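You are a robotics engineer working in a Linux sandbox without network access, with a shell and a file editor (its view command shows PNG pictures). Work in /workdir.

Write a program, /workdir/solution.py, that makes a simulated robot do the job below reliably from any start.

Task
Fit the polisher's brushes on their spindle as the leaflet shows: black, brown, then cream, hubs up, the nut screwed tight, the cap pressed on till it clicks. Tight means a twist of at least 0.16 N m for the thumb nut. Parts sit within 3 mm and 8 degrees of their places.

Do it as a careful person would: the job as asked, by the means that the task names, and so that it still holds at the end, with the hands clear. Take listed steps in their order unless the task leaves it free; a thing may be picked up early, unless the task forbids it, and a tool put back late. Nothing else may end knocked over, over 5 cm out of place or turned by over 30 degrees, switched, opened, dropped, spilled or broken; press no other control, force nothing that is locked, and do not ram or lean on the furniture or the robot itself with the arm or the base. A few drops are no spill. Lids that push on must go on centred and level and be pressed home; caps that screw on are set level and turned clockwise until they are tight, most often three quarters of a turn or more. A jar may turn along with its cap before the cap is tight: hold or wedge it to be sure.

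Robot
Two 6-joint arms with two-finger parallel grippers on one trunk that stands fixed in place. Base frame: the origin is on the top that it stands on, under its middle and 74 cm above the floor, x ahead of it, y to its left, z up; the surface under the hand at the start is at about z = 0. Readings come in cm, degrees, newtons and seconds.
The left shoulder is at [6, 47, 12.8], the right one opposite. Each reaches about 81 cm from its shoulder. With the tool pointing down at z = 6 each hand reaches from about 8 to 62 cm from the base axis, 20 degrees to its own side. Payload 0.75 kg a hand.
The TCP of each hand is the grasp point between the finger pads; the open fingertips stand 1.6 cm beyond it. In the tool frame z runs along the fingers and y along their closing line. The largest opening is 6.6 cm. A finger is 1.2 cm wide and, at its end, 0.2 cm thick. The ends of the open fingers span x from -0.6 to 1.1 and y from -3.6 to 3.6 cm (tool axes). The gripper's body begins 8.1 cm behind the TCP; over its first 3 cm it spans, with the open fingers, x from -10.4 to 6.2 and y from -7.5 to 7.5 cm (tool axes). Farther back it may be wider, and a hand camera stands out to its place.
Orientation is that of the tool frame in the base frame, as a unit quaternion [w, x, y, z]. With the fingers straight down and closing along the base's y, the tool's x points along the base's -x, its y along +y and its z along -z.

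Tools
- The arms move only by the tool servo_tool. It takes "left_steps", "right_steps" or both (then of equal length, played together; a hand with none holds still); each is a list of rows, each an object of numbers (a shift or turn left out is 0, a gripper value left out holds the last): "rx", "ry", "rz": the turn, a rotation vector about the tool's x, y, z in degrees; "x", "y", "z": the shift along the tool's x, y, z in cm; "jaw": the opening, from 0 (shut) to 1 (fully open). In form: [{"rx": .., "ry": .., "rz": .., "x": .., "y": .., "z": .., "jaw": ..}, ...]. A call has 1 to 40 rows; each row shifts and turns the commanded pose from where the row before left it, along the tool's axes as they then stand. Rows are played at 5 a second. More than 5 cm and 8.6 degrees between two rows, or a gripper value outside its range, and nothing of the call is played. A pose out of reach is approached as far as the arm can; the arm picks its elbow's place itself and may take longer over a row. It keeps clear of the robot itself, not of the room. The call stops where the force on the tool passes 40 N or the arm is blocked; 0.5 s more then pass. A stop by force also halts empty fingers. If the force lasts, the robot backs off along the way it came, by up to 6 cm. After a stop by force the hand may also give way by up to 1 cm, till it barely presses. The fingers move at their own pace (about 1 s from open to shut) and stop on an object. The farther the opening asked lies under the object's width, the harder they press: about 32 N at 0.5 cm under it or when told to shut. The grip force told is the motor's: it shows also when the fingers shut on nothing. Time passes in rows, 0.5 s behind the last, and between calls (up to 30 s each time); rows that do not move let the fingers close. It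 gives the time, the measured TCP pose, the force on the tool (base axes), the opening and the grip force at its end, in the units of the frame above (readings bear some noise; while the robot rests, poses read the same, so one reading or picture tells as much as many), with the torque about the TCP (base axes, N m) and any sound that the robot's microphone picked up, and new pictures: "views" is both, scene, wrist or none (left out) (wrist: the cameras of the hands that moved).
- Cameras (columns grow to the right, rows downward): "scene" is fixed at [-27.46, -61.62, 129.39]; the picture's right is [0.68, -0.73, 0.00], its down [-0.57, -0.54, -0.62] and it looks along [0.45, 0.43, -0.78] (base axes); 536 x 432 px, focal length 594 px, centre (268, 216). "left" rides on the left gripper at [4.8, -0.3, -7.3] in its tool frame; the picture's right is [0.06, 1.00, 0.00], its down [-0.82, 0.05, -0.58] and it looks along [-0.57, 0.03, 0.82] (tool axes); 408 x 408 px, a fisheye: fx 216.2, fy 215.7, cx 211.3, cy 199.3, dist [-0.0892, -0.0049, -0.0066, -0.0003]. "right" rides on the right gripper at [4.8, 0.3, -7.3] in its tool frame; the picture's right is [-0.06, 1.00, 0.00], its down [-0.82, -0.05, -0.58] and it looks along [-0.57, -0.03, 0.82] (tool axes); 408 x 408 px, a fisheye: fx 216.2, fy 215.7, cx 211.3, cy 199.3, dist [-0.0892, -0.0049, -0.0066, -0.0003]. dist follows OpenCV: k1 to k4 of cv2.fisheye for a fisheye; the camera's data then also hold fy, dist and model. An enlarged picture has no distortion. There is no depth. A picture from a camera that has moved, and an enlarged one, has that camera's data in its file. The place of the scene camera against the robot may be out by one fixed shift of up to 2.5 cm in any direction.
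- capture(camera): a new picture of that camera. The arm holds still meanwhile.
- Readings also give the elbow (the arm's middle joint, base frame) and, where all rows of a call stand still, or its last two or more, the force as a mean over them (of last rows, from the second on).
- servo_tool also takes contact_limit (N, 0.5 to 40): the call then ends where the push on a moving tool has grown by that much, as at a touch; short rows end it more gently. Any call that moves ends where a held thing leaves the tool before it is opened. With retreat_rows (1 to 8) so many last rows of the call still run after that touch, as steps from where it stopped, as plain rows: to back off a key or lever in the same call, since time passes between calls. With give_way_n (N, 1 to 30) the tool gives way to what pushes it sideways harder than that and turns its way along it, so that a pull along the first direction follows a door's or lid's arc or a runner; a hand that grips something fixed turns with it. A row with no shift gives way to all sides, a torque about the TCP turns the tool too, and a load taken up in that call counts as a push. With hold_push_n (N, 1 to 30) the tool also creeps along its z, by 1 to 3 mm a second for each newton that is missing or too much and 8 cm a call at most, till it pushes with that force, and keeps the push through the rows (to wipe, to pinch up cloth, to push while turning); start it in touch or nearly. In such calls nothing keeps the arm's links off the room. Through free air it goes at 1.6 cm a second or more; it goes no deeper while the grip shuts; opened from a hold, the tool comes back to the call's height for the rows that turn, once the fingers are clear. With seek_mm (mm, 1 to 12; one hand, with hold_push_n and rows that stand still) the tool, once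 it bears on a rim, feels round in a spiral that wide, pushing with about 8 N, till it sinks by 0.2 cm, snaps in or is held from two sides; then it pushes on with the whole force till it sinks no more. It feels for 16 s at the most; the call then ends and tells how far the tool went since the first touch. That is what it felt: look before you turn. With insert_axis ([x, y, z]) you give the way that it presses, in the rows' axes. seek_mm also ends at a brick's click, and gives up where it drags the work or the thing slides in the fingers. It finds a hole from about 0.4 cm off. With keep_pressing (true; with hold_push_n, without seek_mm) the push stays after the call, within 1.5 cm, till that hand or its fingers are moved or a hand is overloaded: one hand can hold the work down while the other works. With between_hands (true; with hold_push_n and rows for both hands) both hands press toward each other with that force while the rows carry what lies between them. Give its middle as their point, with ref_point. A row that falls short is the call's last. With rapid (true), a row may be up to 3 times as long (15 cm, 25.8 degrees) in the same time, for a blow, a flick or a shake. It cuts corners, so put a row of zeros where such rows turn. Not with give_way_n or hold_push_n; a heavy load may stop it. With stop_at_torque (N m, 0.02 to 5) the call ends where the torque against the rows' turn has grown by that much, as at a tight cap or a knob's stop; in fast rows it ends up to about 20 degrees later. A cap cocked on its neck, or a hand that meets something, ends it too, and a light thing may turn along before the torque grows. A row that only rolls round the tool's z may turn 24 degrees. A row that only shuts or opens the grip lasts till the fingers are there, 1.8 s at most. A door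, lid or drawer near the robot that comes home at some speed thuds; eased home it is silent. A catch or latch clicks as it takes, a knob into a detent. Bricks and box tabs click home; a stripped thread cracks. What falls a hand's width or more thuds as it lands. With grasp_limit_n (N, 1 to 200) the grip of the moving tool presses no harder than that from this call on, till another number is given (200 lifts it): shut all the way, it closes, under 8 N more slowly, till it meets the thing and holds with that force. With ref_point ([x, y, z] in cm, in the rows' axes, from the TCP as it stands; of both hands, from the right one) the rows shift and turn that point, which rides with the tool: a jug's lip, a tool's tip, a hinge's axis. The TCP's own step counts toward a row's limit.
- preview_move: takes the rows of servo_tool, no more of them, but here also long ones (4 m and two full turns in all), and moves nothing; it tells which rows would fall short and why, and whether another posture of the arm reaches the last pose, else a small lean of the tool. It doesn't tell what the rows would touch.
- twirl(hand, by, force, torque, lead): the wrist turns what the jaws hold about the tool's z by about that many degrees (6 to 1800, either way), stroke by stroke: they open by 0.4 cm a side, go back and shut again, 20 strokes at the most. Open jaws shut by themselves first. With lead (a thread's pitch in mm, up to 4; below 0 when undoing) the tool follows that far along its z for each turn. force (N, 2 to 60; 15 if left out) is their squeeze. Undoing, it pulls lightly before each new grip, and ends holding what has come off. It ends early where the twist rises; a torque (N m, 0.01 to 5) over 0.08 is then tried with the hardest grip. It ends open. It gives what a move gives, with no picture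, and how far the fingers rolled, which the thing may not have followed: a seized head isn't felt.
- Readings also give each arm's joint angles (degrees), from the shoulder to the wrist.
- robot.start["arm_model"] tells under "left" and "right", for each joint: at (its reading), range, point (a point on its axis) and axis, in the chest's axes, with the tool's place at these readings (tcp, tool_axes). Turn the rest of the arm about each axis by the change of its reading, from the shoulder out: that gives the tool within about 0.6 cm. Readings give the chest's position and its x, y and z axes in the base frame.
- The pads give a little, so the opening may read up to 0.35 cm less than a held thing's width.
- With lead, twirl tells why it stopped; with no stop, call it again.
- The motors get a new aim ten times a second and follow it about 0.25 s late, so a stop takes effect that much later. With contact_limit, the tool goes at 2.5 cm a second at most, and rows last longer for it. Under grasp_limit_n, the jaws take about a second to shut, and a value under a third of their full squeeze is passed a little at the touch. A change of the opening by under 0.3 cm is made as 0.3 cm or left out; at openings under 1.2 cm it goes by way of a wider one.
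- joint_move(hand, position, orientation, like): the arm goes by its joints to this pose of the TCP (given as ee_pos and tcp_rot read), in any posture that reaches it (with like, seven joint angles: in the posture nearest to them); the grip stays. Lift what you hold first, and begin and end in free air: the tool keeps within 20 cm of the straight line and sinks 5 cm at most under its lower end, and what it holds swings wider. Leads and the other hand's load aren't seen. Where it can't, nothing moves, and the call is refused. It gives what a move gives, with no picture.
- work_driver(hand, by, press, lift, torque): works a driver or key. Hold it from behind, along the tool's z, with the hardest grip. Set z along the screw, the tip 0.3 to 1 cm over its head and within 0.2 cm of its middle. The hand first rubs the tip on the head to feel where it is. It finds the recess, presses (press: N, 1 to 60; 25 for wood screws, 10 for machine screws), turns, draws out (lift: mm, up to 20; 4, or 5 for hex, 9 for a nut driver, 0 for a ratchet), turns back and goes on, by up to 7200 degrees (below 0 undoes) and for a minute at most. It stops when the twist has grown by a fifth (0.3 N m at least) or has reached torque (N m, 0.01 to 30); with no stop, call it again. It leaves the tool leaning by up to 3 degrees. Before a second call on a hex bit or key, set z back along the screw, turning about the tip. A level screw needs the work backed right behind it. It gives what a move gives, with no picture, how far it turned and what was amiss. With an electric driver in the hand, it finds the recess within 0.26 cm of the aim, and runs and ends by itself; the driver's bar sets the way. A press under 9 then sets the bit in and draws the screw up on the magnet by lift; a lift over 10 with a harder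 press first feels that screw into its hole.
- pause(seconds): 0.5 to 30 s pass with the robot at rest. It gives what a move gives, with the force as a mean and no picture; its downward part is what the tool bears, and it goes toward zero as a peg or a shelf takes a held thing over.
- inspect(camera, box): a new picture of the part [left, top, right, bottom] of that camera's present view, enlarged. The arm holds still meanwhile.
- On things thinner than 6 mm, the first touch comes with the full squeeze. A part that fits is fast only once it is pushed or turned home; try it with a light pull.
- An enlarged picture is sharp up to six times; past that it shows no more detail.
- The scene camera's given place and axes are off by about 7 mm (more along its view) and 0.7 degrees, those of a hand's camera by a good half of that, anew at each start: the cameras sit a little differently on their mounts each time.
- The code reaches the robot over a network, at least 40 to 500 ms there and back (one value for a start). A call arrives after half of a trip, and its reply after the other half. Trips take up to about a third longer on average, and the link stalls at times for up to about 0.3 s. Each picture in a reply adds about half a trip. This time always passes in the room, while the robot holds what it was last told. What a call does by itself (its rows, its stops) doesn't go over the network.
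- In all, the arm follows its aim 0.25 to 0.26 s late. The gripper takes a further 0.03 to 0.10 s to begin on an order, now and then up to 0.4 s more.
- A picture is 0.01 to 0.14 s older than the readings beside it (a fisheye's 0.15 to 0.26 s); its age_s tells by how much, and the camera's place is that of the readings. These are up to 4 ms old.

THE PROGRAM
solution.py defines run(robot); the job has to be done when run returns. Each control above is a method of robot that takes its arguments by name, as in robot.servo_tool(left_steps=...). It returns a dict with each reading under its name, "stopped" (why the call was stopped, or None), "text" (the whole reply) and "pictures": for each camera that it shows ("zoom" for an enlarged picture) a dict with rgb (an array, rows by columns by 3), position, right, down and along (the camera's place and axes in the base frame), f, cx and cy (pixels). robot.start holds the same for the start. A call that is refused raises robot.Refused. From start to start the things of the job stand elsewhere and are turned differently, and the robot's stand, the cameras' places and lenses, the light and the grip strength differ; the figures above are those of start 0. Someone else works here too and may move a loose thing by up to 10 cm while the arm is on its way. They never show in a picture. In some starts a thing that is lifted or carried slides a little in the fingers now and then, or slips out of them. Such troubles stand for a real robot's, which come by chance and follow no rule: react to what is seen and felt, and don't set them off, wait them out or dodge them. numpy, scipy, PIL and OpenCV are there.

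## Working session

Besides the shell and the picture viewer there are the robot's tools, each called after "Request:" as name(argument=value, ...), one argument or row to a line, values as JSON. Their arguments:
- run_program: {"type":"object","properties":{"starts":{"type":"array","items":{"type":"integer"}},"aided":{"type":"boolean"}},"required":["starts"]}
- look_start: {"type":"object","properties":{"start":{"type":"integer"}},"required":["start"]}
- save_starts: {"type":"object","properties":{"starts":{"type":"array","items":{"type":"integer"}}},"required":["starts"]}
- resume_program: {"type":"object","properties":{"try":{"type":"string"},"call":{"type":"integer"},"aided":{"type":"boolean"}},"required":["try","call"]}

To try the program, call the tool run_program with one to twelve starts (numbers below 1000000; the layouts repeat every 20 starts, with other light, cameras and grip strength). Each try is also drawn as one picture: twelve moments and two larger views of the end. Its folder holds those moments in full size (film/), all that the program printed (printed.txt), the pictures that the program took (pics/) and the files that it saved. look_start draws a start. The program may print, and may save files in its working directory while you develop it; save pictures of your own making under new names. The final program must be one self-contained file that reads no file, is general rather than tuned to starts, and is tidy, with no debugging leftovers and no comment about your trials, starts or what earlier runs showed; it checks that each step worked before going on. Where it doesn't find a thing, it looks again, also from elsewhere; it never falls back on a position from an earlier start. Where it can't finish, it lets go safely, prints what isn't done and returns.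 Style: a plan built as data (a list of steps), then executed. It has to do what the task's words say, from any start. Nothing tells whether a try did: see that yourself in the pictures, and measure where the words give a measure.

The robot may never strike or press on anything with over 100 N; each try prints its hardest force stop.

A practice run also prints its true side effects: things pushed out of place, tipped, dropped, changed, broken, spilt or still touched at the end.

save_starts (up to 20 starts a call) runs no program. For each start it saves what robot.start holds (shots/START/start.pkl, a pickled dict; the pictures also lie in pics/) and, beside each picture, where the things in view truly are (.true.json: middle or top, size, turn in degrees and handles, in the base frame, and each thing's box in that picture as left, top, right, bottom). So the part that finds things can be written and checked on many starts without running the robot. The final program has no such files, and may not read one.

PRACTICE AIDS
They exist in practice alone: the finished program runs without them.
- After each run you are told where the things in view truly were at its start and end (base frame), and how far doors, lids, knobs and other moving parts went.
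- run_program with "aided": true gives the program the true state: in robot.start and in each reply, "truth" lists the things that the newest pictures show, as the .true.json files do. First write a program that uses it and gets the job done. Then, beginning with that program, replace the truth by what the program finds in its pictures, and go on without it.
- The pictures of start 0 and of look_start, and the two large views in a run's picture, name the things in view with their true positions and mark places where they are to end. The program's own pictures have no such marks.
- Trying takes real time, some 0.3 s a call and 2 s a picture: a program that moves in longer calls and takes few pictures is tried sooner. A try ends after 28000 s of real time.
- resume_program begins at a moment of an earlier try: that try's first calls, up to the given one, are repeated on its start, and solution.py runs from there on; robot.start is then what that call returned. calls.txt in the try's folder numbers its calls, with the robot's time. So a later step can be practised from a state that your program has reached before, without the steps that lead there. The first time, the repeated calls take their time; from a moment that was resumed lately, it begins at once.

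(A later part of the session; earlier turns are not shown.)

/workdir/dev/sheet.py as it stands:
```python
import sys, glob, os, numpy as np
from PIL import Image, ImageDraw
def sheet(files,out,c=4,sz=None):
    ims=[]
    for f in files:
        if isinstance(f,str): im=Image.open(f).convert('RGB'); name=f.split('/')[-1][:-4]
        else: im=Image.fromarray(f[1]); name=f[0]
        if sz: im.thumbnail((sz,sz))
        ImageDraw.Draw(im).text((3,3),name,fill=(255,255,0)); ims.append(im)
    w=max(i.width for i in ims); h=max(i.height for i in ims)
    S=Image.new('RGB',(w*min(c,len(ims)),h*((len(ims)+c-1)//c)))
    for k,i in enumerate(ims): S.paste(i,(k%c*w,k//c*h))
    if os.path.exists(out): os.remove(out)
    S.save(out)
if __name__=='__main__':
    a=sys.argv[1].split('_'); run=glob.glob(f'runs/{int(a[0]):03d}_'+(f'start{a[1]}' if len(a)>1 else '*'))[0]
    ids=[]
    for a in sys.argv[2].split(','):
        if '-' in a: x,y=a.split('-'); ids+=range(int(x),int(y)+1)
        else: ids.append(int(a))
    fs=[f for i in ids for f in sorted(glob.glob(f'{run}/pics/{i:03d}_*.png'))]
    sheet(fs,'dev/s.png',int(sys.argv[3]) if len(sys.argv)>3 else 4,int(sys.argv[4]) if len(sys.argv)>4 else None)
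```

```bash
cd /workdir && cat src/c_arm.py
```

```text
# ---------------------------------------------------------------- an arm

GRIP = np.array([0.1, 0.0, 1.0])            # the point between the pads that takes a part
FINGERTIP = np.array([0.85, 0.0, 1.6])      # the fingertips' edge that is lowest when the tool leans
CAMERA = np.array([4.8, 0.0, -7.3])
OPEN = 6.6
CRUISE = 31.0                               # at this height the hand and its load pass over everything
# How far the readings may be out: the joints (degrees), the arm's base and the camera (cm), the camera's axes (degrees).
ERROR_SPREAD = np.array([0.8, 0.4, 0.4, 2.5, 1.5, 2.5, 0.5, 0.3, 0.2, 0.3, 0.3, 0.5, 0.4, 0.4, 0.4])
JOINT_STEP = np.radians([3.5, 3.5, 4, 7, 7, 7])
JOINT_STILL = np.radians([0.06, 0.06, 0.1, 0.2, 0.15, 0.5])


class Trouble(Exception):
    """Something didn't go as it should."""


class Stopped(Trouble):
    """A move ended before its goal."""


def joint_line(start, end):
    count = max(1, math.ceil(np.max(abs(end - start) / JOINT_STEP)))
    return start + np.arange(1, count + 1)[:, None] / count * (end - start)


def rows_along(poses):
    """The rows that lead from the first of these poses through the others."""
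    return [dict(zip(('x', 'y', 'z', 'rx', 'ry', 'rz'), map(float, [*(inv(a) @ b)[:3, 3], *angle_between(a, b)])))
            for a, b in zip(poses, poses[1:])]


class Arm:
    """Moves one hand by its true pose: the readings' errors and the joints' friction are allowed for."""

    def __init__(self, robot, side):
        self.robot, self.side, self.reply = robot, side, robot.start
        self.errors = np.zeros(len(ERROR_SPREAD))
        # How far each joint's aim has to lead it when it goes down and when it goes up, and which it did last.
        self.slack = np.radians([[-0.2, -0.8, -0.4, -0.4, -0.3, -0.3], [0.2, 0.2, 0.4, 0.4, 0.2, 0.3]])
        self.rising = np.zeros(6, int)
        self.wide = self.tag(View(robot.start['pictures'][side]))
        self.clear = None
        self.sounds = []
        self.relax()

    def read(self, name):
        return np.array(self.reply[f'{self.side}_{name}'])

    def reading(self):
        return pose_from(self.read('ee_pos'), Rotation.from_quat(np.roll(self.read('tcp_rot'), -1)))

    def joints(self):
        return inverse(self.side, self.reading())

    def true_pose(self, joints):
        return shift(self.errors[6:9]) @ forward(self.side, joints + np.radians(self.errors[:6]))

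    def pose(self):
        return self.true_pose(self.joints())

    def solve(self, poses):
        """The joint readings at which the tool truly has these poses."""
        return inverse(self.side, shift(-self.errors[6:9]) @ poses) - np.radians(self.errors[:6])

    def camera_pose(self, joints, mount):
        error = pose_from(CAMERA + self.errors[9:12], Rotation.from_rotvec(self.errors[12:], degrees=True))
        return self.true_pose(joints) @ error @ shift(-CAMERA) @ mount

    def tag(self, view):
        """Notes how the arm stood for this view, and gives it its camera's true pose."""
        view.arm, view.joints, view.mount = self, self.joints(), inv(self.reading()) @ view.pose
        view.pose = self.camera_pose(view.joints, view.mount)
        return view

    def look(self):
        return self.tag(View(self.robot.capture(camera=self.side)['pictures'][self.side]))

    def close_up(self, point, radius):
        """An enlarged view of what lies within radius of a point."""
        self.wide.pose = self.camera_pose(self.joints(), self.wide.mount)
        size = self.wide.image.shape[0]
        half = np.clip(self.wide.focal[0] * radius / np.linalg.norm(point - self.wide.pose[:3, 3]), 34, 150)
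        middle = np.clip(self.wide.project(point), half + 1, size - half - 1)
        box = [int(edge) for edge in (*(middle - half), *(middle + half))]
        return self.tag(View(self.robot.inspect(camera=self.side, box=box)['pictures']['zoom']))

    def relax(self):
        """Makes the pose where the arm stands its aim."""
        self.aim = self.reading()
        self.reply = self.robot.joint_move(hand=self.side, position=self.read('ee_pos').tolist(),
                                           orientation=self.read('tcp_rot').tolist(),
                                           like=self.read('joint angles').tolist())

    def play(self, rows, **options):
        for first in range(0, len(rows), 40):
            self.reply = self.robot.servo_tool(**{f'{self.side}_steps': rows[first:first + 40]}, **options)
            self.sounds.append(str(self.reply.get('heard')))
            if self.reply['stopped'] or 'out of reach' in self.reply['text']:
                stop = Stopped(self.reply['stopped'] or 'a pose is out of reach')
                stop.torque = self.read('torque')
                self.relax()
                raise stop

    def steer(self, path, free=True, push=0.0, **options):
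        """Goes through these joint angles. free: in the air, where a miss shows the friction. push: N downward."""
        last, aims = self.joints(), [self.aim]
        for joints in path:
            moving = abs(joints - last) > JOINT_STILL
            self.rising, last = np.where(moving, joints > last, self.rising), np.where(moving, joints, last)
            lead = self.slack[self.rising, range(6)] - push * jacobian(self.side, joints, GRIP)[2] / 100 / STIFFNESS
            aims.extend(line(aims[-1], forward(self.side, joints + lead), 4.5, 8.0))
        self.aim = aims[-1]
        self.play(rows_along(aims) + [{'x': 0.0}], **options)
        if free:
            self.slack[self.rising, range(6)] += np.clip(0.5 * (path[-1] - self.joints()), -0.005, 0.005)

    def move(self, pose, step=2.0, **options):
        self.steer(self.solve(line(self.pose(), pose, step)), **options)

    def travel(self, pose):
        self.steer(joint_line(self.joints(), self.solve(pose)))

    def settle(self, pose, tolerance=0.1, tries=5):
        """Moves to a pose and corrects till the grip point is there. Gives what is left of the miss."""
        for _ in range(tries):
            self.move(pose, 1.0)
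            miss = np.linalg.norm(apply(pose, GRIP) - apply(self.pose(), GRIP))
            if miss < tolerance:
                break
        return miss

    def overhead(self, pose):
        """The poses from this one up to cruising height, drawn in where the arm is too short."""
        rises = np.linspace(0, max(CRUISE - apply(pose, GRIP)[2], 0.0), 9)[1:]
        poses = shift(rises[:, None] * UP) @ pose
        wrists = poses[:, :3, 3] - HAND * poses[:, :3, 2] - SHOULDER[self.side]
        out = np.hypot(wrists[:, 0], wrists[:, 1])
        excess = np.maximum(out - np.sqrt(58.0 ** 2 - wrists[:, 2] ** 2), 0)
        return shift(-wrists * (1, 1, 0) * (excess / out)[:, None]) @ poses

    def rise(self):
        if apply(self.pose(), GRIP)[2] < CRUISE - 1.5:
            self.steer(self.solve(self.overhead(self.pose())))

    def come_down_to(self, pose):
        """Goes over everything to above this pose, and down to it."""
        self.rise()
        poses = self.overhead(pose)
        self.steer(np.vstack([joint_line(self.joints(), self.solve(poses[-1])), self.solve(poses[-2::-1]), self.solve(pose)]))

    def place_at(self, angle, reach, height):
        """A place by its bearing from the shoulder (degrees, outward positive), its reach and its height."""
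        angle = math.radians(angle) * np.sign(SHOULDER[self.side][1])
        return np.array([*(SHOULDER[self.side][:2] + reach * np.array([math.cos(angle), math.sin(angle)])), height])

    def facing(self, place, swing, lean, point=GRIP):
        """The tool at a place, leaning away from the shoulder but swung round by that many degrees."""
        return tool_pose(place, bearing(self.side, place) + swing, lean, point)

    def park(self):
        place = self.place_at(20, 28, CRUISE + 2)
        if np.linalg.norm(apply(self.pose(), GRIP) - place) > 2:
            self.come_down_to(self.facing(place, 0, 10))

    def reaches(self, poses):
        joints = self.solve(poses)
        return np.all((JOINT_LOW < joints) & (joints < JOINT_HIGH)) and np.abs(np.diff(joints, axis=0)).max() < 0.8

    def allows(self, poses):
        """Whether the robot finds these poses clear of itself."""
        joints = self.solve(poses)
        path = np.vstack([np.linspace(self.joints(), joints[0], 12)[1:], joints[1:]])
        rows = rows_along([self.aim, *forward(self.side, path)])
        return 'every row is in reach' in self.robot.preview_move(**{f'{self.side}_steps': rows})['text']

    def give(self):
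        """How far the tool yields upward, in cm per newton."""
        return np.sum(jacobian(self.side, self.joints(), GRIP)[2] ** 2 / STIFFNESS) / 100

    def open(self, width=OPEN):
        self.play([{'jaw': min(width / OPEN, 1.0)}])

    def shut(self, force):
        self.play([{'jaw': 0.0}, {'x': 0.0}], grasp_limit_n=force)

    def holds(self, kind):
        return -0.45 < self.read('gripper_width') - kind.grip < 0.2 and self.read('gripper_force') > 3
```

```bash
cd /workdir && cat src/d_bench.py
```

```text
# ---------------------------------------------------------------- the bench

Sighting = namedtuple('Sighting', 'view kind ray')
Grasp = namedtuple('Grasp', 'pose lean way')
# Boxes round the gripper's body in the tool's axes: the rail, the motor, two cameras and the wrist.
BODY = (((-2.5, 3.0), (-7.5, 7.5), (-10.2, -7.3)), ((-4.0, 2.0), (-3.2, 3.2), (-16.0, -8.5)),
        ((-11.0, -4.0), (-2.7, 2.7), (-13.7, -9.3)), ((3.0, 6.3), (-1.5, 1.5), (-9.6, -7.0)),
        ((-4.0, 4.0), (-4.0, 4.0), (-24.0, -16.0)))


def hand_points(opening):
    """Points that fill the gripper, in the tool's axes."""
    boxes = list(BODY)
    for z in np.linspace(1.6, -7.3, 12):
        taper = min((1.6 - z) / 6.6, 1.0)
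        for side in (1, -1):
            across = side * opening / 2, side * (opening / 2 + 0.3 + 2.0 * taper)
            boxes.append(((-0.4 - 2.6 * taper, 1.0 + 2.0 * taper), across, (z, z)))
    return np.array([point for box in boxes for point in itertools.product(
        *(np.linspace(a, b, math.ceil(abs(b - a) / 1.8) + 1) for a, b in box))])


def forearm_points(arm, poses):
    """Points on the forearm's underside at these poses of the tool."""
    links = chain(arm.side, arm.solve(poses))
    axis = np.linspace(links[2][:, :3, 3], links[4][:, :3, 3], 14)
    return axis[:, :, None] + np.vstack([circle(3.5, -2.5, 8), circle(1.5, -4.0, 4)])


def approach(grasp):
    """The poses of the tool just above a grasp, and back from there where it looks at the part."""
    above = shift(3.0 * UP) @ grasp
    return above, above @ shift(-5.0 * UP)


def opening_for(kind):
    return min(kind.grip + 1.6, OPEN)


def seat_of(stack):
    """The height at which the next part sits on this stack."""
    return SEAT + sum(kind.height for kind in stack)


def finger_mask(views):
    """Where the hand camera's picture shows the room rather than the open fingers."""
    light = np.exp(np.sort([view.image[..., 0] for view in views], 0)[-2])
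    rows, columns = light.shape
    labels, _ = ndimage.label(light > 0.6 * np.median(light[rows // 8:rows // 3, columns // 3:-columns // 3]))
    room = labels == np.bincount(labels[labels > 0]).argmax()
    return cv2.erode(room.astype(np.float32), np.ones((5, 5)), borderValue=0)


def place_of(sighting):
    eye, way = sighting.view.pose[:3, 3], sighting.view.pose[:3, :3] @ sighting.ray
    return (eye + way * (sighting.kind.height - eye[2]) / way[2]) * (1, 1, 0)


def agreeing(sightings, kind, count, tolerance):
    """Up to count groups of sightings that put such a part at one place, each as (place, sightings)."""
    left, groups = [sighting for sighting in sightings if sighting.kind is kind], []
    while len(left) > 1 and len(groups) < count:
        places = np.array([place_of(sighting) for sighting in left])
        near = np.linalg.norm(places[:, None] - places, axis=-1) < tolerance
        members = near[near.sum(1).argmax()]
        if members.sum() < 2:
            break
        groups.append((np.median(places[members], 0), list(itertools.compress(left, members))))
        left = list(itertools.compress(left, ~members))
    return groups


def calibrate(arms, views, groups):
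    """Finds the arms' errors at which the sightings of each group meet in one point. Gives those points."""
    sightings = [(sighting, index) for index, (_, members) in enumerate(groups) for sighting in members]
    heights = np.array([members[0].kind.height for _, members in groups])
    count = len(arms) * len(ERROR_SPREAD)

    def misses(values):
        points, result = np.column_stack([values[count:].reshape(-1, 2), heights]), []
        for arm, errors in zip(arms, values[:count].reshape(len(arms), -1)):
            arm.errors = errors
            result.append(errors / ERROR_SPREAD)
            own = [(s.view.joints, s.view.mount, s.ray, points[index]) for s, index in sightings if s.view.arm is arm]
            if own:
                joints, mounts, rays, targets = map(np.array, zip(*own))
                cameras = arm.camera_pose(joints, mounts)
                ways = np.einsum('nij,ni->nj', cameras[:, :3, :3], targets - cameras[:, :3, 3])
                off = (ways / np.linalg.norm(ways, axis=1, keepdims=True) - rays) / 0.0014
                result.append((off * (1 + (off ** 2).sum(1, keepdims=True) / 4) ** -0.35).ravel())
        return np.concatenate(result)

    best = least_squares(misses, np.concatenate([arm.errors for arm in arms] + [place[:2] for place, _ in groups])).x
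    misses(best)
    for view in views:
        view.pose = view.arm.camera_pose(view.joints, view.mount)
    return np.column_stack([best[count:].reshape(-1, 2), 0 * heights])


class Part:
    """A loose part, where it was last seen, and whether it is known to be there still."""

    def __init__(self, kind):
        self.kind, self.place, self.found = kind, None, False


class Bench:
    """What is known of the table: the loose parts, the spindle with its stack, and the room left for a hand."""

    def __init__(self):
        self.loose = [Part(kind) for kind in STACK]
        self.stack = []
        self.spindle = None
        self.bare = np.zeros(GRID.shape[:2], bool)
        self.walls = None

    def columns(self, stack):
        """The spindle and its stack as upright cylinders (radius, height)."""
        return [(3.6, SEAT), (1.2, TIP.height + 0.6)] + [(kind.radius, seat_of(stack[:k + 1])) for k, kind in enumerate(stack)]

    def sight(self, view):
        """The parts that a view shows on the table. Notes the bare table, and which parts have left their places."""
        clear = view.arm.clear.copy()
        for radius, height in self.columns(self.stack)[1:] if self.spindle is not None else ():
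            corners = view.project(apply(self.spindle, np.vstack([circle(radius, SEAT), circle(radius, height)])))
            cv2.fillConvexPoly(clear, cv2.convexHull(corners.astype(np.int32)), 0)
        colour, shown, table = from_above(view, clear)
        self.bare |= table
        for part in self.loose:
            if part.found and at_cells(table, part.place + circle(0.55 * part.kind.radius)).mean() > 0.7:
                part.found = False
        return [Sighting(view, kind, view.ray(fit_standing(view, kind, place)[:3, 3] + kind.height * UP))
                for kind, place in find_blobs(colour, shown, table)]

    def take_stock(self, sightings):
        """Gives the parts that are missing the places where such parts were seen."""
        for kind in set(STACK):
            parts = [part for part in self.loose if part.kind is kind]
            for place, _ in agreeing(sightings, kind, len(parts), 1.2):
                missing = [part for part in parts if not part.found]
                if missing and all(distance(part.place, place) > 1.8 * kind.radius for part in parts if part.found):
                    missing[0].place, missing[0].found = place, True

    def map_walls(self):
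        """Takes what is neither bare table nor a part for the leaflet or a wall, which lean away from the robot."""
        blocked = ~self.bare & (GRID[..., 0] > 20)
        for place, radius in [(part.place, part.kind.radius) for part in self.loose if part.found] + [(self.spindle[:3, 3], PLATE.radius)]:
            blocked &= np.linalg.norm(GRID - place, axis=-1) > radius + 0.5
        blocked = ndimage.binary_opening(blocked, np.ones((13, 13)))
        labels, _ = ndimage.label(blocked)
        blocked &= (np.bincount(labels.ravel()) > 100 / CELL ** 2)[labels]
        depth = np.cumsum(np.maximum.accumulate(blocked, 0), 0) * CELL
        self.walls = np.minimum(3.0 * depth, 27.0).astype(np.float32)

    def heights(self, margin, parts, stack):
        """Over GRID, how high a hand has to keep to stay margin clear of these parts and of all that is fixed."""
        width = 2 * round((margin + 0.5) / CELL) + 1
        field = cv2.dilate(self.walls, cv2.getStructuringElement(cv2.MORPH_ELLIPSE, (width, width)))
        field[field == 0] = -1.0
        inside = (abs((GRID - self.spindle[:3, 3]) @ self.spindle[:3, :2]) < np.array(PLATE_SPANS) + margin).all(-1)
        field[inside] = np.maximum(field[inside], PLATE.height)
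        columns = [(np.zeros(3), 5.5, 60.0)] + [(shoulder, 10.0, 3.0) for shoulder in SHOULDER.values()]
        columns += [(self.spindle[:3, 3], radius, height) for radius, height in self.columns(stack)]
        columns += [(apply(self.spindle, (3.3 * i, 5.3 * j, 0)), 0.9, 1.0) for i in (1, -1) for j in (1, -1)]
        columns += [(part.place, part.kind.radius, part.kind.height) for part in parts if part.found]
        for place, radius, height in columns:
            inside = np.hypot(GRID[:, :1, 0] - place[0], GRID[:1, :, 1] - place[1]) < radius + margin
            field[inside] = np.maximum(field[inside], height + 0.6 * margin)
        return field

    def grasps(self, arm, kind, place, leans, others, stack, margins=(1.5, 0.9, 0.4)):
        """The grasps of a part at this place that the arm can come to and leave, the best first."""
        hand = hand_points(opening_for(kind))
        choices = sorted(itertools.product(range(-96, 97, 8), leans), key=lambda c: abs(c[0]) + 4 * abs(c[1] - leans[0]))
        for margin in margins:
            field = self.heights(margin, others, stack)
            for swing, lean in choices:
                grasp = arm.facing(place + kind.level * UP, swing, lean)
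                above, back = approach(grasp)
                poses = np.array([*arm.overhead(back)[::-1], back, *line(back, above), grasp])
                if not arm.reaches(poses):
                    continue
                load = apply(inv(grasp), place + circle(kind.radius))
                points = [apply(pose, hand) for pose in poses] + [apply(pose, load) for pose in poses[:9]]
                points = np.vstack(points + [forearm_points(arm, poses).reshape(-1, 3)])
                if np.all(points[:, 2] > at_cells(field, points)):
                    yield Grasp(grasp, lean, poses)

    def free_spots(self, kind, others, arms):
        """Bare places with room round them for this part that these arms reach with ease, the best first."""
        room = ndimage.distance_transform_edt(self.bare & (self.heights(0.0, others, STACK) < 0)) * CELL - kind.radius
        places, room = GRID[::8, ::8].reshape(-1, 3), room[::8, ::8].ravel()
        reach = np.array([np.linalg.norm(places[:, :2] - SHOULDER[arm.side][:2], axis=1) for arm in arms])
        crowding = np.maximum(kind.radius + 14 - np.linalg.norm(places - self.spindle[:3, 3], axis=1), 0)
        score = np.minimum(room, 5) - 0.2 * abs(reach - 42).max(0) - 0.3 * crowding
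        order = np.argsort(-score)
        return places[order[(room[order] > 1.2) & (reach[:, order].max(0) < 66)]]
```

```bash
cd /workdir && cat src/e_job.py
```

```text
# ---------------------------------------------------------------- the job

# Where a hand looks at the table: bearing, reach and height, then the tool's swing, lean and sideways tilt.
SURVEY = ((20, 32, 31, 25, -5, 0), (-10, 42, 30, -30, 5, 12), (-35, 24, 31, 10, -10, -12), (-45, 40, 30, 35, 0, 0),
          (-60, 38, 30, -10, 15, -15), (-80, 28, 33, -35, -5, 10), (-85, 38, 30, 30, -15, 0))
SECOND_SURVEY = ((35, 26, 33, -20, -10, 0), (0, 30, 33, 20, 0, 0), (-20, 44, 31, 20, 10, 0), (-30, 32, 33, -25, -5, 0),
                 (-55, 28, 33, 25, -10, 0), (-65, 44, 31, -25, 0, 0), (-100, 26, 33, 15, -10, 0))
FITTING_LEANS = (30, 25, 35, 20)
CARRYING_LEANS = (20, 30, 10, 40, 0, 50)
# Where a part is tried on the tip, along and across the arm.
SEARCH = 0.15 * np.array([(0, 0), (0, 0), (1, 0), (-1, 0), (0, 1), (0, -1), (2, 0), (-2, 0), (1, 1), (-1, -1),
                          (1, -1), (-1, 1), (3, 0), (-3, 0)])
TWISTS = (0, 3, -3, 7, -7, 11, -11, 15, -15, 20, -20, 25, -25, 30)
RESTS = {BEARING: 18.5, NUT: 19.9, CAP: 20.9}      # where the round parts come to rest before they are driven home
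CLEAR = 0.3                                        # from this quality on, a fit is believed
TIGHT = 0.33                                       # N m as read, well over what is asked plus the joints' friction


class Job:
    def __init__(self, robot):
        self.robot = robot
        self.arms = [Arm(robot, side) for side in SHOULDER]
        self.main = None
        self.bench = Bench()
        self.views, self.sightings, self.groups = [], [], []
        self.carrier = self.load = None     # the arm that has a part in its fingers, and that part
        self.held = None                    # the part's pose in the tool's axes
        self.on_trial = None                # the part that may be on the spindle, but hasn't been seen in its place
        self.yaw = 0.0                      # the turn that it is to have on the spindle

    # ---- finding things

    def use(self, arm):
        """Clears the way for this arm."""
        for other in self.arms:
            if other is not arm:
                other.park()
        arm.rise()

    def tour(self, arm, stations):
        self.use(arm)
        arm.open()
        outward, views = np.sign(SHOULDER[arm.side][1]), []
        for angle, reach, height, swing, lean, tilt in stations:
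            arm.travel(arm.facing(arm.place_at(angle, reach, height), outward * swing, lean) @ turn(0, math.radians(outward * tilt)))
            views.append(arm.look())
        return views

    def survey(self):
        """Finds the parts and the spindle, and from these sightings the errors of both arms."""
        bench = self.bench
        for stations in (SURVEY, SECOND_SURVEY):
            for arm in self.arms:
                self.views += self.tour(arm, stations)
                arm.clear = finger_mask([view for view in self.views if view.arm is arm])
            for tolerance, kinds in ((9.0, [k for k in KINDS if STACK.count(k) < 2]), (3.0, KINDS), (1.2, KINDS)):
                bench.bare[:] = False
                self.sightings = [sighting for view in self.views for sighting in bench.sight(view)]
                self.groups = [group for kind in kinds
                               for group in agreeing(self.sightings, kind, max(STACK.count(kind), 1), tolerance)]
                calibrate(self.arms, self.views, self.groups)
            if len(self.groups) > len(STACK):
                break
        plates = agreeing(self.sightings, PLATE, 1, 1.2)
        if not plates:
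            raise Trouble('the spindle was not found')
        place, members = plates[0]
        turns = np.array([heading_of(fit_standing(sighting.view, PLATE, place)) for sighting in members])
        middle = turns[abs(wrap(turns[:, None] - turns, 180)).sum(1).argmin()]
        bench.spindle = shift(place) @ turn(2, math.radians(middle + np.median(wrap(turns - middle, 180))))
        self.main = min(self.arms, key=lambda arm: distance(SHOULDER[arm.side], place))

    def locate_tip(self):
        """Measures the spindle's tip from where the hand will work on it."""
        arm, bench = self.main, self.bench
        self.use(arm)
        arm.open()
        views = []
        for swing in (-45, -20, 0, 20, 45):
            arm.travel(arm.facing(apply(bench.spindle, (TIP.height + 3.0) * UP), swing, 30))
            views.append(arm.close_up(apply(bench.spindle, (TIP.height - 1.5) * UP), 3.0))
        for reach in (1.5, 0.3):
            fits = [(view, *fit_tip(view, bench.spindle[:3, 3], reach)) for view in views]
            sightings = [Sighting(view, TIP, view.ray(tip)) for view, tip, quality in fits if quality > CLEAR]
            groups = agreeing(sightings, TIP, 1, 0.8)
            if not groups or len(groups[0][1]) < 3:
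                raise Trouble("the spindle's tip was not seen clearly")
            bench.spindle[:3, 3] = calibrate(self.arms, self.views + views, self.groups + groups)[-1]
        bench.take_stock(self.sightings)
        bench.map_walls()

    def search(self, parts):
        """Looks for those of these parts that are missing, near where they were and then everywhere."""
        rounds = []
        for part in parts:
            if part.place is not None:
                arm = min(self.arms, key=lambda arm: distance(SHOULDER[arm.side], part.place) - 12 * (arm is self.main))
                angle = bearing(arm.side, part.place) * np.sign(SHOULDER[arm.side][1])
                reach = np.clip(distance(SHOULDER[arm.side], part.place) - 6, 22, 44)
                rounds.append((part, arm, [(angle + 12 * k, reach - 3 * abs(k), CRUISE, -25 * k, 0, 0) for k in (-1, 0, 1)]))
        rounds += [(part, arm, stations) for part in parts for stations in (SURVEY, SECOND_SURVEY) for arm in self.arms]
        sightings = []
        for part, arm, stations in rounds:
            if not part.found:
                sightings += [sighting for view in self.tour(arm, stations) for sighting in self.bench.sight(view)]
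                self.bench.take_stock(sightings)

    def find(self, kind):
        """The loose part of this kind that lies nearest to the spindle."""
        self.search([part for part in self.bench.loose if not part.found])
        parts = [part for part in self.bench.loose if part.kind is kind and part.found]
        if not parts:
            raise Trouble(f'the {kind.name} was not found')
        return min(parts, key=lambda part: distance(part.place, self.bench.spindle[:3, 3]))

    # ---- taking parts up and putting them down

    def choose(self, arm, part, leans, place=None):
        others = [other for other in self.bench.loose if other is not part]
        grasps = self.bench.grasps(arm, part.kind, part.place if place is None else place, leans, others, self.bench.stack)
        return next((grasp for grasp in itertools.islice(grasps, 12) if arm.allows(grasp.way)), None)

    def pick(self, arm, part, grasp):
        kind, (above, back) = part.kind, approach(grasp.pose)
        self.use(arm)
        arm.open(opening_for(kind))
        arm.come_down_to(back)
        self.bench.sight(arm.look())
        pose, quality = fit_close(arm.close_up(part.place + (kind.height - 0.5) * UP, kind.grip / 2 + 1.6), kind, part.place)
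        if not part.found or quality < 1.3 * CLEAR:
            part.found = False
            raise Trouble(f'the {kind.name} is not where it was')
        goal = shift(pose[:3, 3] - part.place) @ grasp.pose
        part.place, part.found = pose[:3, 3] * (1, 1, 0), False
        try:
            arm.move(approach(goal)[0])
            arm.settle(shift(1.0 * UP) @ goal, 0.15, 3)
            if arm.settle(goal, 0.2, 2) > 0.45:
                raise Trouble(f'the fingers did not get down round the {kind.name}')
            self.take(arm, part, pose)
        except Trouble:
            arm.open(opening_for(kind))
            raise
        finally:
            arm.move(above, 1.0)
            arm.move(back)
        self.check_hold()

    def take(self, arm, part, pose):
        arm.shut(15 if part.kind is CAP else 30)
        self.carrier, self.load, self.held = arm, part, inv(arm.pose()) @ pose
        self.held[1, 3] = 0.0
        self.check_hold()

    def check_hold(self):
        if not self.carrier.holds(self.load.kind):
            raise Trouble(f'the {self.load.kind.name} is not in the fingers')

    def held_pose(self):
        return self.carrier.pose() @ self.held

    def measure_held(self):
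        arm, kind = self.carrier, self.load.kind
        self.check_hold()
        view = arm.close_up(apply(self.held_pose(), (kind.height - 0.4) * UP), kind.grip / 2 + 1.0)
        pose, quality = fit_held(view, kind, self.held_pose(), arm.pose()[:3, 1])
        held = inv(arm.pose()) @ pose
        if quality < 1.3 * CLEAR or not -5 < math.degrees(math.atan2(-held[0, 2], -held[2, 2])) < 54:
            raise Trouble(f'the {kind.name} lies askew in the fingers')
        self.held = held

    def release(self):
        self.carrier.open(opening_for(self.load.kind))
        self.carrier = self.load = None

    def put_down(self, spot, grasp):
        arm, part, (above, back) = self.carrier, self.load, approach(grasp.pose)
        arm.come_down_to(back)
        try:
            self.measure_held()
            goal = shift(spot) @ turn(2, math.radians(heading_of(grasp.pose @ self.held))) @ inv(self.held)
        except Trouble:
            self.check_hold()
            goal = shift(0.5 * UP) @ grasp.pose
        arm.move(above)
        arm.settle(shift(0.8 * UP) @ goal, 0.2, 2)
        arm.move(goal, 0.5, free=False)
        self.check_hold()
        self.release()
        part.place, part.found = spot, True
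        arm.move(above)
        arm.move(back)

    def spots_for(self, arm, part, leans):
        """Where this arm can put a part down, and how: within the main hand's reach if that can be done."""
        bench, others = self.bench, [other for other in self.bench.loose if other is not part]
        for taker in (self.main, arm):
            for spot in bench.free_spots(part.kind, others, (arm, taker))[:40]:
                if any(bench.grasps(taker, part.kind, spot, FITTING_LEANS[:1], others, STACK, (1.2,))):
                    release = self.choose(arm, part, leans, spot)
                    if release:
                        yield spot, release

    def free_hand(self):
        """After a mishap, lets go of what a hand still holds: on the spindle if it is there, else on the table."""
        arm, part = self.carrier, self.load
        if arm is None:
            return
        if self.threaded():
            return self.let_go()
        if arm.holds(part.kind):
            lean = math.degrees(math.acos(-self.held[2, 2]))
            for spot, release in self.spots_for(arm, part, (lean,)):
                return self.put_down(spot, release)
            raise Trouble(f'there is no room to put the {part.kind.name} down')
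        part.place = self.held_pose()[:3, 3] * (1, 1, 0)
        self.release()

    def relocate(self, part):
        """Moves a part to where the main hand can take it, or at least to where it is out of the stack's way."""
        for arm in sorted(self.arms, key=lambda arm: arm is not self.main):
            grasp = self.choose(arm, part, CARRYING_LEANS)
            for spot, release in self.spots_for(arm, part, (grasp.lean,)) if grasp else ():
                self.pick(arm, part, grasp)
                return self.put_down(spot, release)
        raise Trouble(f'no hand can get at the {part.kind.name}')

    def arrange(self):
        """Moves aside the parts that the growing stack would hem in."""
        for index, kind in enumerate(STACK):
            self.attempt(self.make_reachable, index)

    def make_reachable(self, index):
        bench, kind = self.bench, STACK[index]
        self.find(kind)
        parts = sorted((part for part in bench.loose if part.kind is kind and part.found),
                       key=lambda part: distance(part.place, bench.spindle[:3, 3]))
        part = parts[min(STACK[:index].count(kind), len(parts) - 1)]
        others = [other for other in bench.loose if other is not part and other.kind in STACK[index:]]
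        if index > 1 and not any(any(bench.grasps(arm, kind, part.place, CARRYING_LEANS, others, STACK[:index], (0.9,))) for arm in self.arms):
            self.relocate(part)

    def attempt(self, action, *arguments, tries=6):
        for left in reversed(range(tries)):
            try:
                self.free_hand()
                return action(*arguments)
            except Trouble as trouble:
                if not left:
                    raise
                print(f'{trouble}: trying again')

    # ---- the spindle

    def on_spindle(self, height, twist=0.0, offset=(0.0, 0.0)):
        """The tool's pose that has the held part's foot at this height on the spindle."""
        place = self.bench.spindle[:3, 3]
        outward = turn(2, math.radians(bearing(self.main.side, place)))
        return shift(place + apply(outward, (*offset, height))) @ turn(2, math.radians(self.yaw + twist)) @ inv(self.held)

    def held_height(self):
        return self.held_pose()[2, 3]

    def threaded(self):
        """Whether the held part has the spindle in its bore."""
        pose = self.held_pose()
        return distance(pose[:3, 3], self.bench.spindle[:3, 3]) < 0.5 and pose[2, 3] < TIP.height - 0.35 and pose[2, 2] > 0.97

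    def sink(self, height, twist=0.0, offset=(0.0, 0.0), force=7.0):
        """Lowers the held part step by step, with no more than this force. Tells whether it got to that height."""
        stalls, step = 0, np.clip(force * self.main.give(), 0.3, 1.2)
        while stalls < 2:
            before = self.held_height()
            if before < height:
                return True
            self.main.move(self.on_spindle(before - step, twist, offset), 0.5, free=False)
            stalls = stalls + 1 if self.held_height() > before - 0.3 * step else 0
        return False

    def aim(self):
        """Measures the held part and chooses its turn on the spindle, with the hand leaning away from its shoulder."""
        self.measure_held()
        self.yaw = bearing(self.main.side, self.bench.spindle[:3, 3]) - heading_of(inv(self.held), 2)
        if self.load.kind.hexagon:
            self.yaw += wrap(heading_of(self.bench.spindle) - self.yaw, 60)

    def enter(self):
        """Gets the held part over the spindle's tip."""
        arm = self.main
        for offset in SEARCH:
            self.aim()
            arm.settle(self.on_spindle(TIP.height + 0.35, 0.0, offset), 0.07, 6)
            if self.sink(TIP.height - 0.6, 0.0, offset):
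                self.measure_held()
                if self.threaded():
                    return
            arm.move(self.on_spindle(TIP.height + 0.8, 0.0, offset), 0.5, free=False)
        raise Trouble(f'the {self.load.kind.name} does not go over the tip')

    def key(self):
        """Gets the held part's bore onto the shaft's six-sided length, and lowers it as far as the hand can follow."""
        arm, kind, seat = self.main, self.load.kind, seat_of(self.bench.stack)
        arm.move(self.on_spindle(HEXAGON_TOP + 0.4), 1.0, free=False)
        for twist in TWISTS:
            if self.sink(HEXAGON_TOP - 0.55, twist):
                lean = math.degrees(math.acos(-self.on_spindle(seat)[2, 2]))
                lowest = TIP.height - np.interp(lean, (20, 30), (8.3, 10.3)) - kind.level
                if self.held_height() > max(seat, lowest) + 0.4:
                    arm.move(self.on_spindle(max(seat, lowest) + 0.15, twist), 1.0, free=False)
                return
        raise Trouble(f'the {kind.name} does not go onto the six-sided shaft')

    def let_go(self):
        arm = self.main
        arm.relax()
        self.release()
        arm.move(arm.pose() @ shift(-5.0 * UP))

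    def height_on_spindle(self, kind, rest):
        """How high the foot of such a part is on the spindle, by the main hand's camera; None if there is none."""
        place = self.bench.spindle[:3, 3]
        for low, high in ((rest - 0.8, rest + 0.8), (HEXAGON_TOP - 1.0, TIP.height)):
            view = self.main.close_up(place + ((low + high) / 2 + kind.height - 0.5) * UP, kind.grip / 2 + (high - low + 1.5) / 2)
            height, quality = fit_height(view, kind, place, low, high)
            if quality > CLEAR:
                return height
        return None

    def fetch(self, part):
        """Brings a part from the table and gets it over the spindle's tip."""
        arm, kind = self.main, part.kind
        grasp = self.choose(arm, part, FITTING_LEANS)
        if not grasp:
            self.relocate(part)
            grasp = self.choose(arm, part, FITTING_LEANS)
        if not grasp:
            raise Trouble(f'the {kind.name} is out of reach')
        self.pick(arm, part, grasp)
        arm.come_down_to(arm.facing(apply(self.bench.spindle, (TIP.height + 2.0 + kind.level) * UP), 0, grasp.lean))
        self.on_trial = part
        self.enter()

    def retake(self, part, height):
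        """Takes a part again that has stuck on the spindle."""
        arm, place = self.main, apply(self.bench.spindle, height * UP)
        grasp = arm.facing(place + part.kind.level * UP, 0, FITTING_LEANS[0])
        arm.open(opening_for(part.kind))
        arm.move(grasp @ shift(-4.0 * UP))
        arm.settle(grasp, 0.15, 3)
        self.take(arm, part, shift(place))
        self.aim()

    def mount(self, kind):
        """Takes the next part as far as its place on the spindle, from wherever it is now."""
        arm, bench = self.main, self.bench
        rest, height = RESTS.get(kind, seat_of(bench.stack)), None
        if self.on_trial:
            self.use(arm)
            arm.open()
            arm.come_down_to(arm.facing(apply(bench.spindle, (TIP.height + 3.0) * UP), 0, 30))
            height = self.height_on_spindle(kind, rest)
        if height is None or height > rest + 0.45:
            if height is None:
                self.on_trial = None
                self.fetch(self.find(kind))
            else:
                self.retake(self.on_trial, height)
            if kind.hexagon:
                self.key()
            else:
                arm.move(self.on_spindle(min(rest + 0.4, self.held_height())), 1.0, free=False)
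                self.sink(rest + 0.05)
            self.let_go()
            height = self.height_on_spindle(kind, rest)
        if height is None or height > rest + 0.45:
            raise Trouble(f'the {kind.name} is not in its place')
        bench.loose.remove(self.on_trial)
        bench.stack.append(kind)
        self.on_trial = None

    def fit(self, kind):
        self.attempt(self.mount, kind)

    def press(self, height, opening, done):
        """Presses with the fingertips on the top of the stack, ever harder, till done says so."""
        arm, place = self.main, self.bench.spindle[:3, 3]
        arm.move(arm.facing(place + (TIP.height + 2.5) * UP, 0, 20, FINGERTIP))
        arm.open(opening)
        arm.settle(arm.facing(place + (TIP.height + 1.5) * UP, 0, 20, FINGERTIP), 0.08)
        arm.settle(arm.facing(place + (height + 0.4) * UP, 0, 20, FINGERTIP), 0.08, 3)
        arm.move(arm.facing(place + height * UP, 0, 20, FINGERTIP), free=False)
        try:
            for force in range(8, 37, 4):
                level = apply(arm.pose(), FINGERTIP)[2]
                arm.steer(arm.solve(arm.facing(place + level * UP, 0, 20, FINGERTIP))[None], free=False, push=force)
                if done(force, apply(arm.pose(), FINGERTIP)[2]):
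                    break
        except Stopped:
            pass
        arm.move(arm.facing(place + (TIP.height + 2.5) * UP, 0, 20, FINGERTIP), 1.0, free=False)
        arm.open()
        arm.move(arm.pose() @ shift(-2.0 * UP))

    def seat_bearing(self):
        seat = seat_of(self.bench.stack[:-1])
        self.press(RESTS[BEARING] + BEARING.height, 1.5, lambda force, level: force >= 24 and level < seat + BEARING.height + 0.1)
        if (self.height_on_spindle(BEARING, seat) or TIP.height) > seat + 0.3:
            print('the bearing is not home')

    def tighten(self):
        """Turns the nut stroke by stroke, the hand swinging round the spindle, till it stops, and measures the twist."""
        arm, place = self.main, apply(self.bench.spindle, 20.05 * UP)
        arm.open(opening_for(NUT))
        arm.move(arm.facing(place + 3.0 * UP, 56, 20))
        swings = np.linspace(56, -56, 15)
        for stroke in range(32):
            arm.settle(arm.facing(place, swings[0], 20), 0.1, 3)
            arm.shut(40)
            if not arm.holds(NUT):
                raise Trouble('the nut is not in the fingers')
            try:
                arm.steer(arm.solve(arm.facing(place, swings[1:], 20)), free=False, stop_at_torque=0.2)
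            except Stopped:
                pass
            swing, twist = wrap(heading_of(arm.pose(), 2) - bearing(arm.side, place), 360), arm.read('torque')[2]
            if stroke > 10 and swing > -45:
                for step in range(1, 6):
                    arm.move(arm.facing(place, swing - 3 * step, 20), free=False)
                    twist = arm.read('torque')[2]
                    if twist > TIGHT:
                        break
            arm.relax()
            arm.open(opening_for(NUT))
            if twist > TIGHT:
                return arm.move(arm.pose() @ shift(-5.0 * UP))
            arm.steer(arm.solve(arm.facing(place, swings[swings > swing][::-1], 20)))
        raise Trouble('the nut does not get tight')

    def click_cap(self):
        arm = self.main
        arm.sounds.clear()
        self.press(RESTS[CAP] + CAP.height, 0.0, lambda force, level: any('snap' in sound for sound in arm.sounds))
        if not any('snap' in sound for sound in arm.sounds):
            raise Trouble('the cap did not click')

    def withdraw(self):
        self.attempt(self.free_hand)
        for arm in self.arms:
            arm.open()
            arm.park()


PLAN = [
    ('survey the table', Job.survey),
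    ("locate the spindle's tip", Job.locate_tip),
    ('move aside what lies too near the spindle', Job.arrange),
    ('fit the lower flange', Job.fit, FLANGE),
    ('fit the black brush', Job.fit, BLACK),
    ('fit the lower spacer', Job.fit, SPACER),
    ('fit the brown brush', Job.fit, BROWN),
    ('fit the upper spacer', Job.fit, SPACER),
    ('fit the cream brush', Job.fit, CREAM),
    ('fit the upper flange', Job.fit, FLANGE),
    ('fit the bearing', Job.fit, BEARING),
    ('press the bearing home', Job.seat_bearing),
    ('set the thumb nut on', Job.fit, NUT),
    ('screw the thumb nut tight', Job.tighten),
    ('set the cap on', Job.fit, CAP),
    ('press the cap till it clicks', Job.click_cap),
]


def run(robot):
    job = Job(robot)
    for index, (name, step, *arguments) in enumerate(PLAN):
        try:
            step(job, *arguments)
        except (Trouble, robot.Refused) as trouble:
            print(f'Stopped: {trouble}. Not done: ' + '; '.join(step[0] for step in PLAN[index:]) + '.')
            break
    else:
        print('All steps are done.')
    job.withdraw()
```

```bash
cd /workdir && cat dev/harness.py; cat dev/ov.py; cat dev/m3.py
```

```text
# ---- dev harness (not part of the final program)
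import pickle as _pk, time as _tm, traceback as _tb, builtins as _bi, zlib as _zl
_F=None
def note(*a):
    _bi.print(f'[{len(LOG.log)}]',*a,file=_F,flush=True)
def print(*a):
    note('PRINT',*a); _bi.print(len(LOG.log),*a)
class _Logged:
    def __init__(s, r): s._r=r; s.start=r.start; s.Refused=r.Refused; s.log=[]; s.notes=[]; s.truth=[]
    def __getattr__(s, n):
        f=getattr(s._r,n)
        def g(**k):
            r=f(**k); s.log.append((n,k,r))
            if r.get('pictures'): s.truth=r.get('truth') or []
            if r.get('stopped') or r.get('heard') or 'out of reach' in r['text'] and n!='preview_move': note('   !',n,r.get('stopped'),r.get('heard'),r['text'][-150:] if 'out of reach' in r['text'] else '')
            return r
        return g
def _r(x): return np.round(x,2)
def _tr(kind,p):
    T=[t for t in LOG.truth if (kind.name.split()[-1] in t['name'] and (kind is FLANGE)==('flange' in t['name']))]
    if not T: return None
    t=min(T,key=lambda t:np.linalg.norm(np.array(t['centre'])-p-kind.height/2*UP)); return t['centre'],t['yaw'],t['tilt']
def _wrapm(cls,name,post=None,pre=None):
    f=getattr(cls,name)
    def g(self,*a,**k):
        if pre: pre(self,*a,**k)
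        r=f(self,*a,**k)
        if post: post(self,r,*a,**k)
        return r
    setattr(cls,name,g)
def _wrapf(name,post):
    f=globals()[name]
    def g(*a,**k):
        r=f(*a,**k); post(r,*a,**k); return r
    globals()[name]=g
def _keep(what,view,kind,guess,res,**k):
    LOG.notes.append(dict(what=what,call=len(LOG.log),pose=view.pose.copy(),kind=kind.name,guess=guess,res=res,truth=LOG.truth,**k))
def _tilt(p): return round(math.degrees(math.acos(min(1,p[2,2]))),1)
_wrapf('fit_close',lambda r,v,k,p:(_keep('close',v,k,p,r[0],q=r[1]),note('  close',k.name,_r(p),'->',_r(r[0][:3,3]),'q',_r(r[1]),_tr(k,r[0][:3,3]))))
_wrapf('fit_held',lambda r,v,k,p,c,*a:(_keep('held',v,k,p,r[0],q=r[1],closing=c,tool=v.arm.pose()),note('  held',k.name,'d',_r((r[0]-p)[:3,3]),'at',_r(r[0][:3,3]),'tilt',_tilt(r[0]),'yaw',round(heading_of(r[0])%60,1),'q',_r(r[1]),_tr(k,r[0][:3,3]))))
_wrapf('fit_tip',lambda r,v,p,b:(_keep('tip',v,TIP,p.copy(),r[0],q=r[1]),note('  tip',_r(r[0]),'q',_r(r[1]))))
_wrapf('fit_height',lambda r,v,k,p,lo,hi:(_keep('height',v,k,p.copy(),r[0],q=r[1],lo=lo,hi=hi),note('  height',k.name,round((lo+hi)/2,2),'->',_r(r[0]),'q',_r(r[1]),_tr(k,p+r[0]*UP))))
_wrapm(Job,'locate_tip',lambda j,r:note('spindle',_r(j.bench.spindle[:3,3]),round(heading_of(j.bench.spindle),1),j.main.side,round(distance(SHOULDER[j.main.side],j.bench.spindle[:3,3]),1),[_r(a.errors) for a in j.arms]))
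_wrapm(Job,'survey',lambda j,r:note('survey',len(j.views),[(m[0].kind.name,len(m)) for p,m in j.groups],_r(j.bench.spindle[:3,3])))
_wrapm(Job,'pick',pre=lambda j,a,p,g:note('pick',p.kind.name,a.side,_r(p.place),'lean',g.lean,'swing',round(wrap(heading_of(g.pose,2)-bearing(a.side,p.place),360))))
_wrapm(Job,'put_down',pre=lambda j,s,g:note('put',j.load.kind.name,j.carrier.side,_r(s)))
_wrapm(Job,'tour',pre=lambda j,a,st:note('tour',a.side,len(st),[p.kind.name for p in j.bench.loose if not p.found]))
_wrapm(Job,'take',lambda j,r,a,p,*x:note('  take',_r(a.read('gripper_width')),_r(a.read('gripper_force')),'in tool',_r(apply(j.held,p.kind.level*UP)),a.read('wrist_force')))
def _sunk(j,r,h,twist=0,offset=(0,0),**k):
    p=(j.main.pose()@j.held)[:3,3]-j.bench.spindle[:3,3]; note('  sink',round(h,2),twist,_r(offset),r,_r(apply(turn(2,-math.radians(bearing(j.main.side,j.bench.spindle[:3,3]))),p)),j.main.read('wrist_force'))
_wrapm(Job,'sink',_sunk)
_wrapm(Arm,'settle',lambda a,r,*x,**k:note('    settle',_r(r)))
_wrapm(Arm,'relax',pre=lambda a:note('    relax',_r(apply(a.pose(),GRIP)),'swing',round(wrap(heading_of(a.pose(),2)-bearing(a.side,apply(a.pose(),GRIP)),360)),a.read('wrist_force'),a.read('torque')))
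_wrapm(Arm,'steer',lambda a,r,*x,**k:k.get('push') and note('    push',k['push'],_r(apply(a.pose(),FINGERTIP)),a.read('wrist_force')))
PLAN=[(n,getattr(Job,f.__name__),*a) for n,f,*a in PLAN]
_run=run
def run(robot):
    np.set_printoptions(precision=2,suppress=True,linewidth=250)
    global LOG,_F
    LOG=_Logged(robot); t=_tm.process_time(); _F=open('notes.txt','w')
    try: _run(LOG)
    except Exception: note(_tb.format_exc()); _bi.print(_tb.format_exc()[-500:])
    finally:
        _pk.dump((robot.start,LOG.log,LOG.notes),open('log.pkl','wb')); _bi.print('cpu',round(_tm.process_time()-t),'calls',len(LOG.log))
import sys,pickle,glob,time; sys.path.insert(0,'dev')
exec(open('dev/lib.py').read())
from sheet import sheet
np.set_printoptions(precision=2,suppress=True,linewidth=200)
KN={k.name:k for k in (*KINDS,TIP)}
def notes(run,s,what=None,kind=None):
    st,log,N=pickle.load(open(f'runs/{run:03d}_start{s}/log.pkl','rb')); out=[]
    for n in N:
        if what and n['what'] not in what or kind and not any(k in n['kind'] for k in kind): continue
        if n['what']=='tip':
            zs=[r['pictures']['zoom'] for nm,k,r in log[:n['call']] if nm=='inspect']
            p=min(zs,key=lambda p:np.linalg.norm(np.array(p['along'])-n['pose'][:3,2]))
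        else: p=[r['pictures']['zoom'] for nm,k,r in log[:n['call']] if nm=='inspect'][-1]
        v=View(p); v.pose=n['pose']; v.rgb=p['rgb']; n['view']=v; n['k']=KN[n['kind']]; n['s']=s; n['run']=run; out.append(n)
    return out
def draw(v,sets,gain=None):
    im=v.rgb.astype(float)
    if gain is None: gain=.7
    im=(255*(im/255)**gain).astype(np.uint8).copy()
    for pts,c in sets:
        for u in v.project(pts): cv2.circle(im,(int(u[0]*16),int(u[1]*16)),16,c,-1,cv2.LINE_AA,4)
    return im
def pts(edges): return edges.mean(1)
if __name__=='__main__':
    ims=[]
    for s in sys.argv[2].split(','):
        N=notes(int(sys.argv[1]),int(s),sys.argv[3].split(','),sys.argv[4].split(',') if len(sys.argv)>4 and sys.argv[4] else None)
        if sys.argv[3]=='tip': N=N[-5:]
        for n in N:
            v,k=n['view'],n['k']
            P=n['res'] if n['what'] in('close','held') else shift(n['res']-k.height*UP) if n['what']=='tip' else shift(n['guess']+n['res']*UP)
            ims.append((f"{s} {n['call']} {n['what']} {k.name}",draw(v,[(apply(P,pts(outline(k,apply(inv(P),v.pose[:3,3])))),(255,0,255))])))
    sheet(ims,'dev/s.png',int(sys.argv[5]) if len(sys.argv)>5 else 5,int(sys.argv[6]) if len(sys.argv)>6 else 360)
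exec(open('dev/ov.py').read().split("if __name__=='__main__':\n    ims")[0])
what=sys.argv[3]; ims=[]
for s in sys.argv[2].split(','):
    N=notes(int(sys.argv[1]),int(s),[what],sys.argv[4].split(',') if len(sys.argv)>4 and sys.argv[4] else None)
    if what=='tip': N=N[:5]
    for n in N:
        v,k=n['view'],n['k']; t=time.time()
        T=[t for t in n['truth'] if k.name.split()[-1] in t['name'] and (k is FLANGE)==('flange' in t['name'])]
        if what=='held':
            P,q=fit_held(v,k,n['guess'],n['closing']); info=(apply(inv(n['tool'])@P,k.level*UP),round(math.degrees(math.acos(P[2,2])),1),round(heading_of(P)%60,1))
        if what=='close': P,q=fit_close(v,k,n['guess']); info=(P[:3,3],)
        if what=='tip': p,q=fit_tip(v,n['guess'],1.5); P=shift(p-k.height*UP); info=(p,)
        if what=='height': h,q=fit_height(v,k,n['guess'],n['lo'],n.get('hi',TIP.height)); P=shift(n['guess']+h*UP); info=(round(n['lo']+.6,2),round(h,2))
        if T: T=min(T,key=lambda t:np.linalg.norm(np.array(t['centre'])-apply(P,k.height/2*UP))); T=(np.array(T['centre'])-apply(P,k.height/2*UP),T['tilt'],T['yaw']%60)
        print(s,n['call'],k.name,*info,'q %.2f'%q,T or '','t %.1f'%(time.time()-t),flush=True)
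        ims.append((f"{s} {n['call']} {q:.2f}",draw(v,[(apply(P,pts(outline(k,apply(inv(P),v.pose[:3,3]),hub_only=True))),(255,0,255))])))
sheet(ims,'dev/s.png',int(sys.argv[5]) if len(sys.argv)>5 else 7,int(sys.argv[6]) if len(sys.argv)>6 else 270)
```

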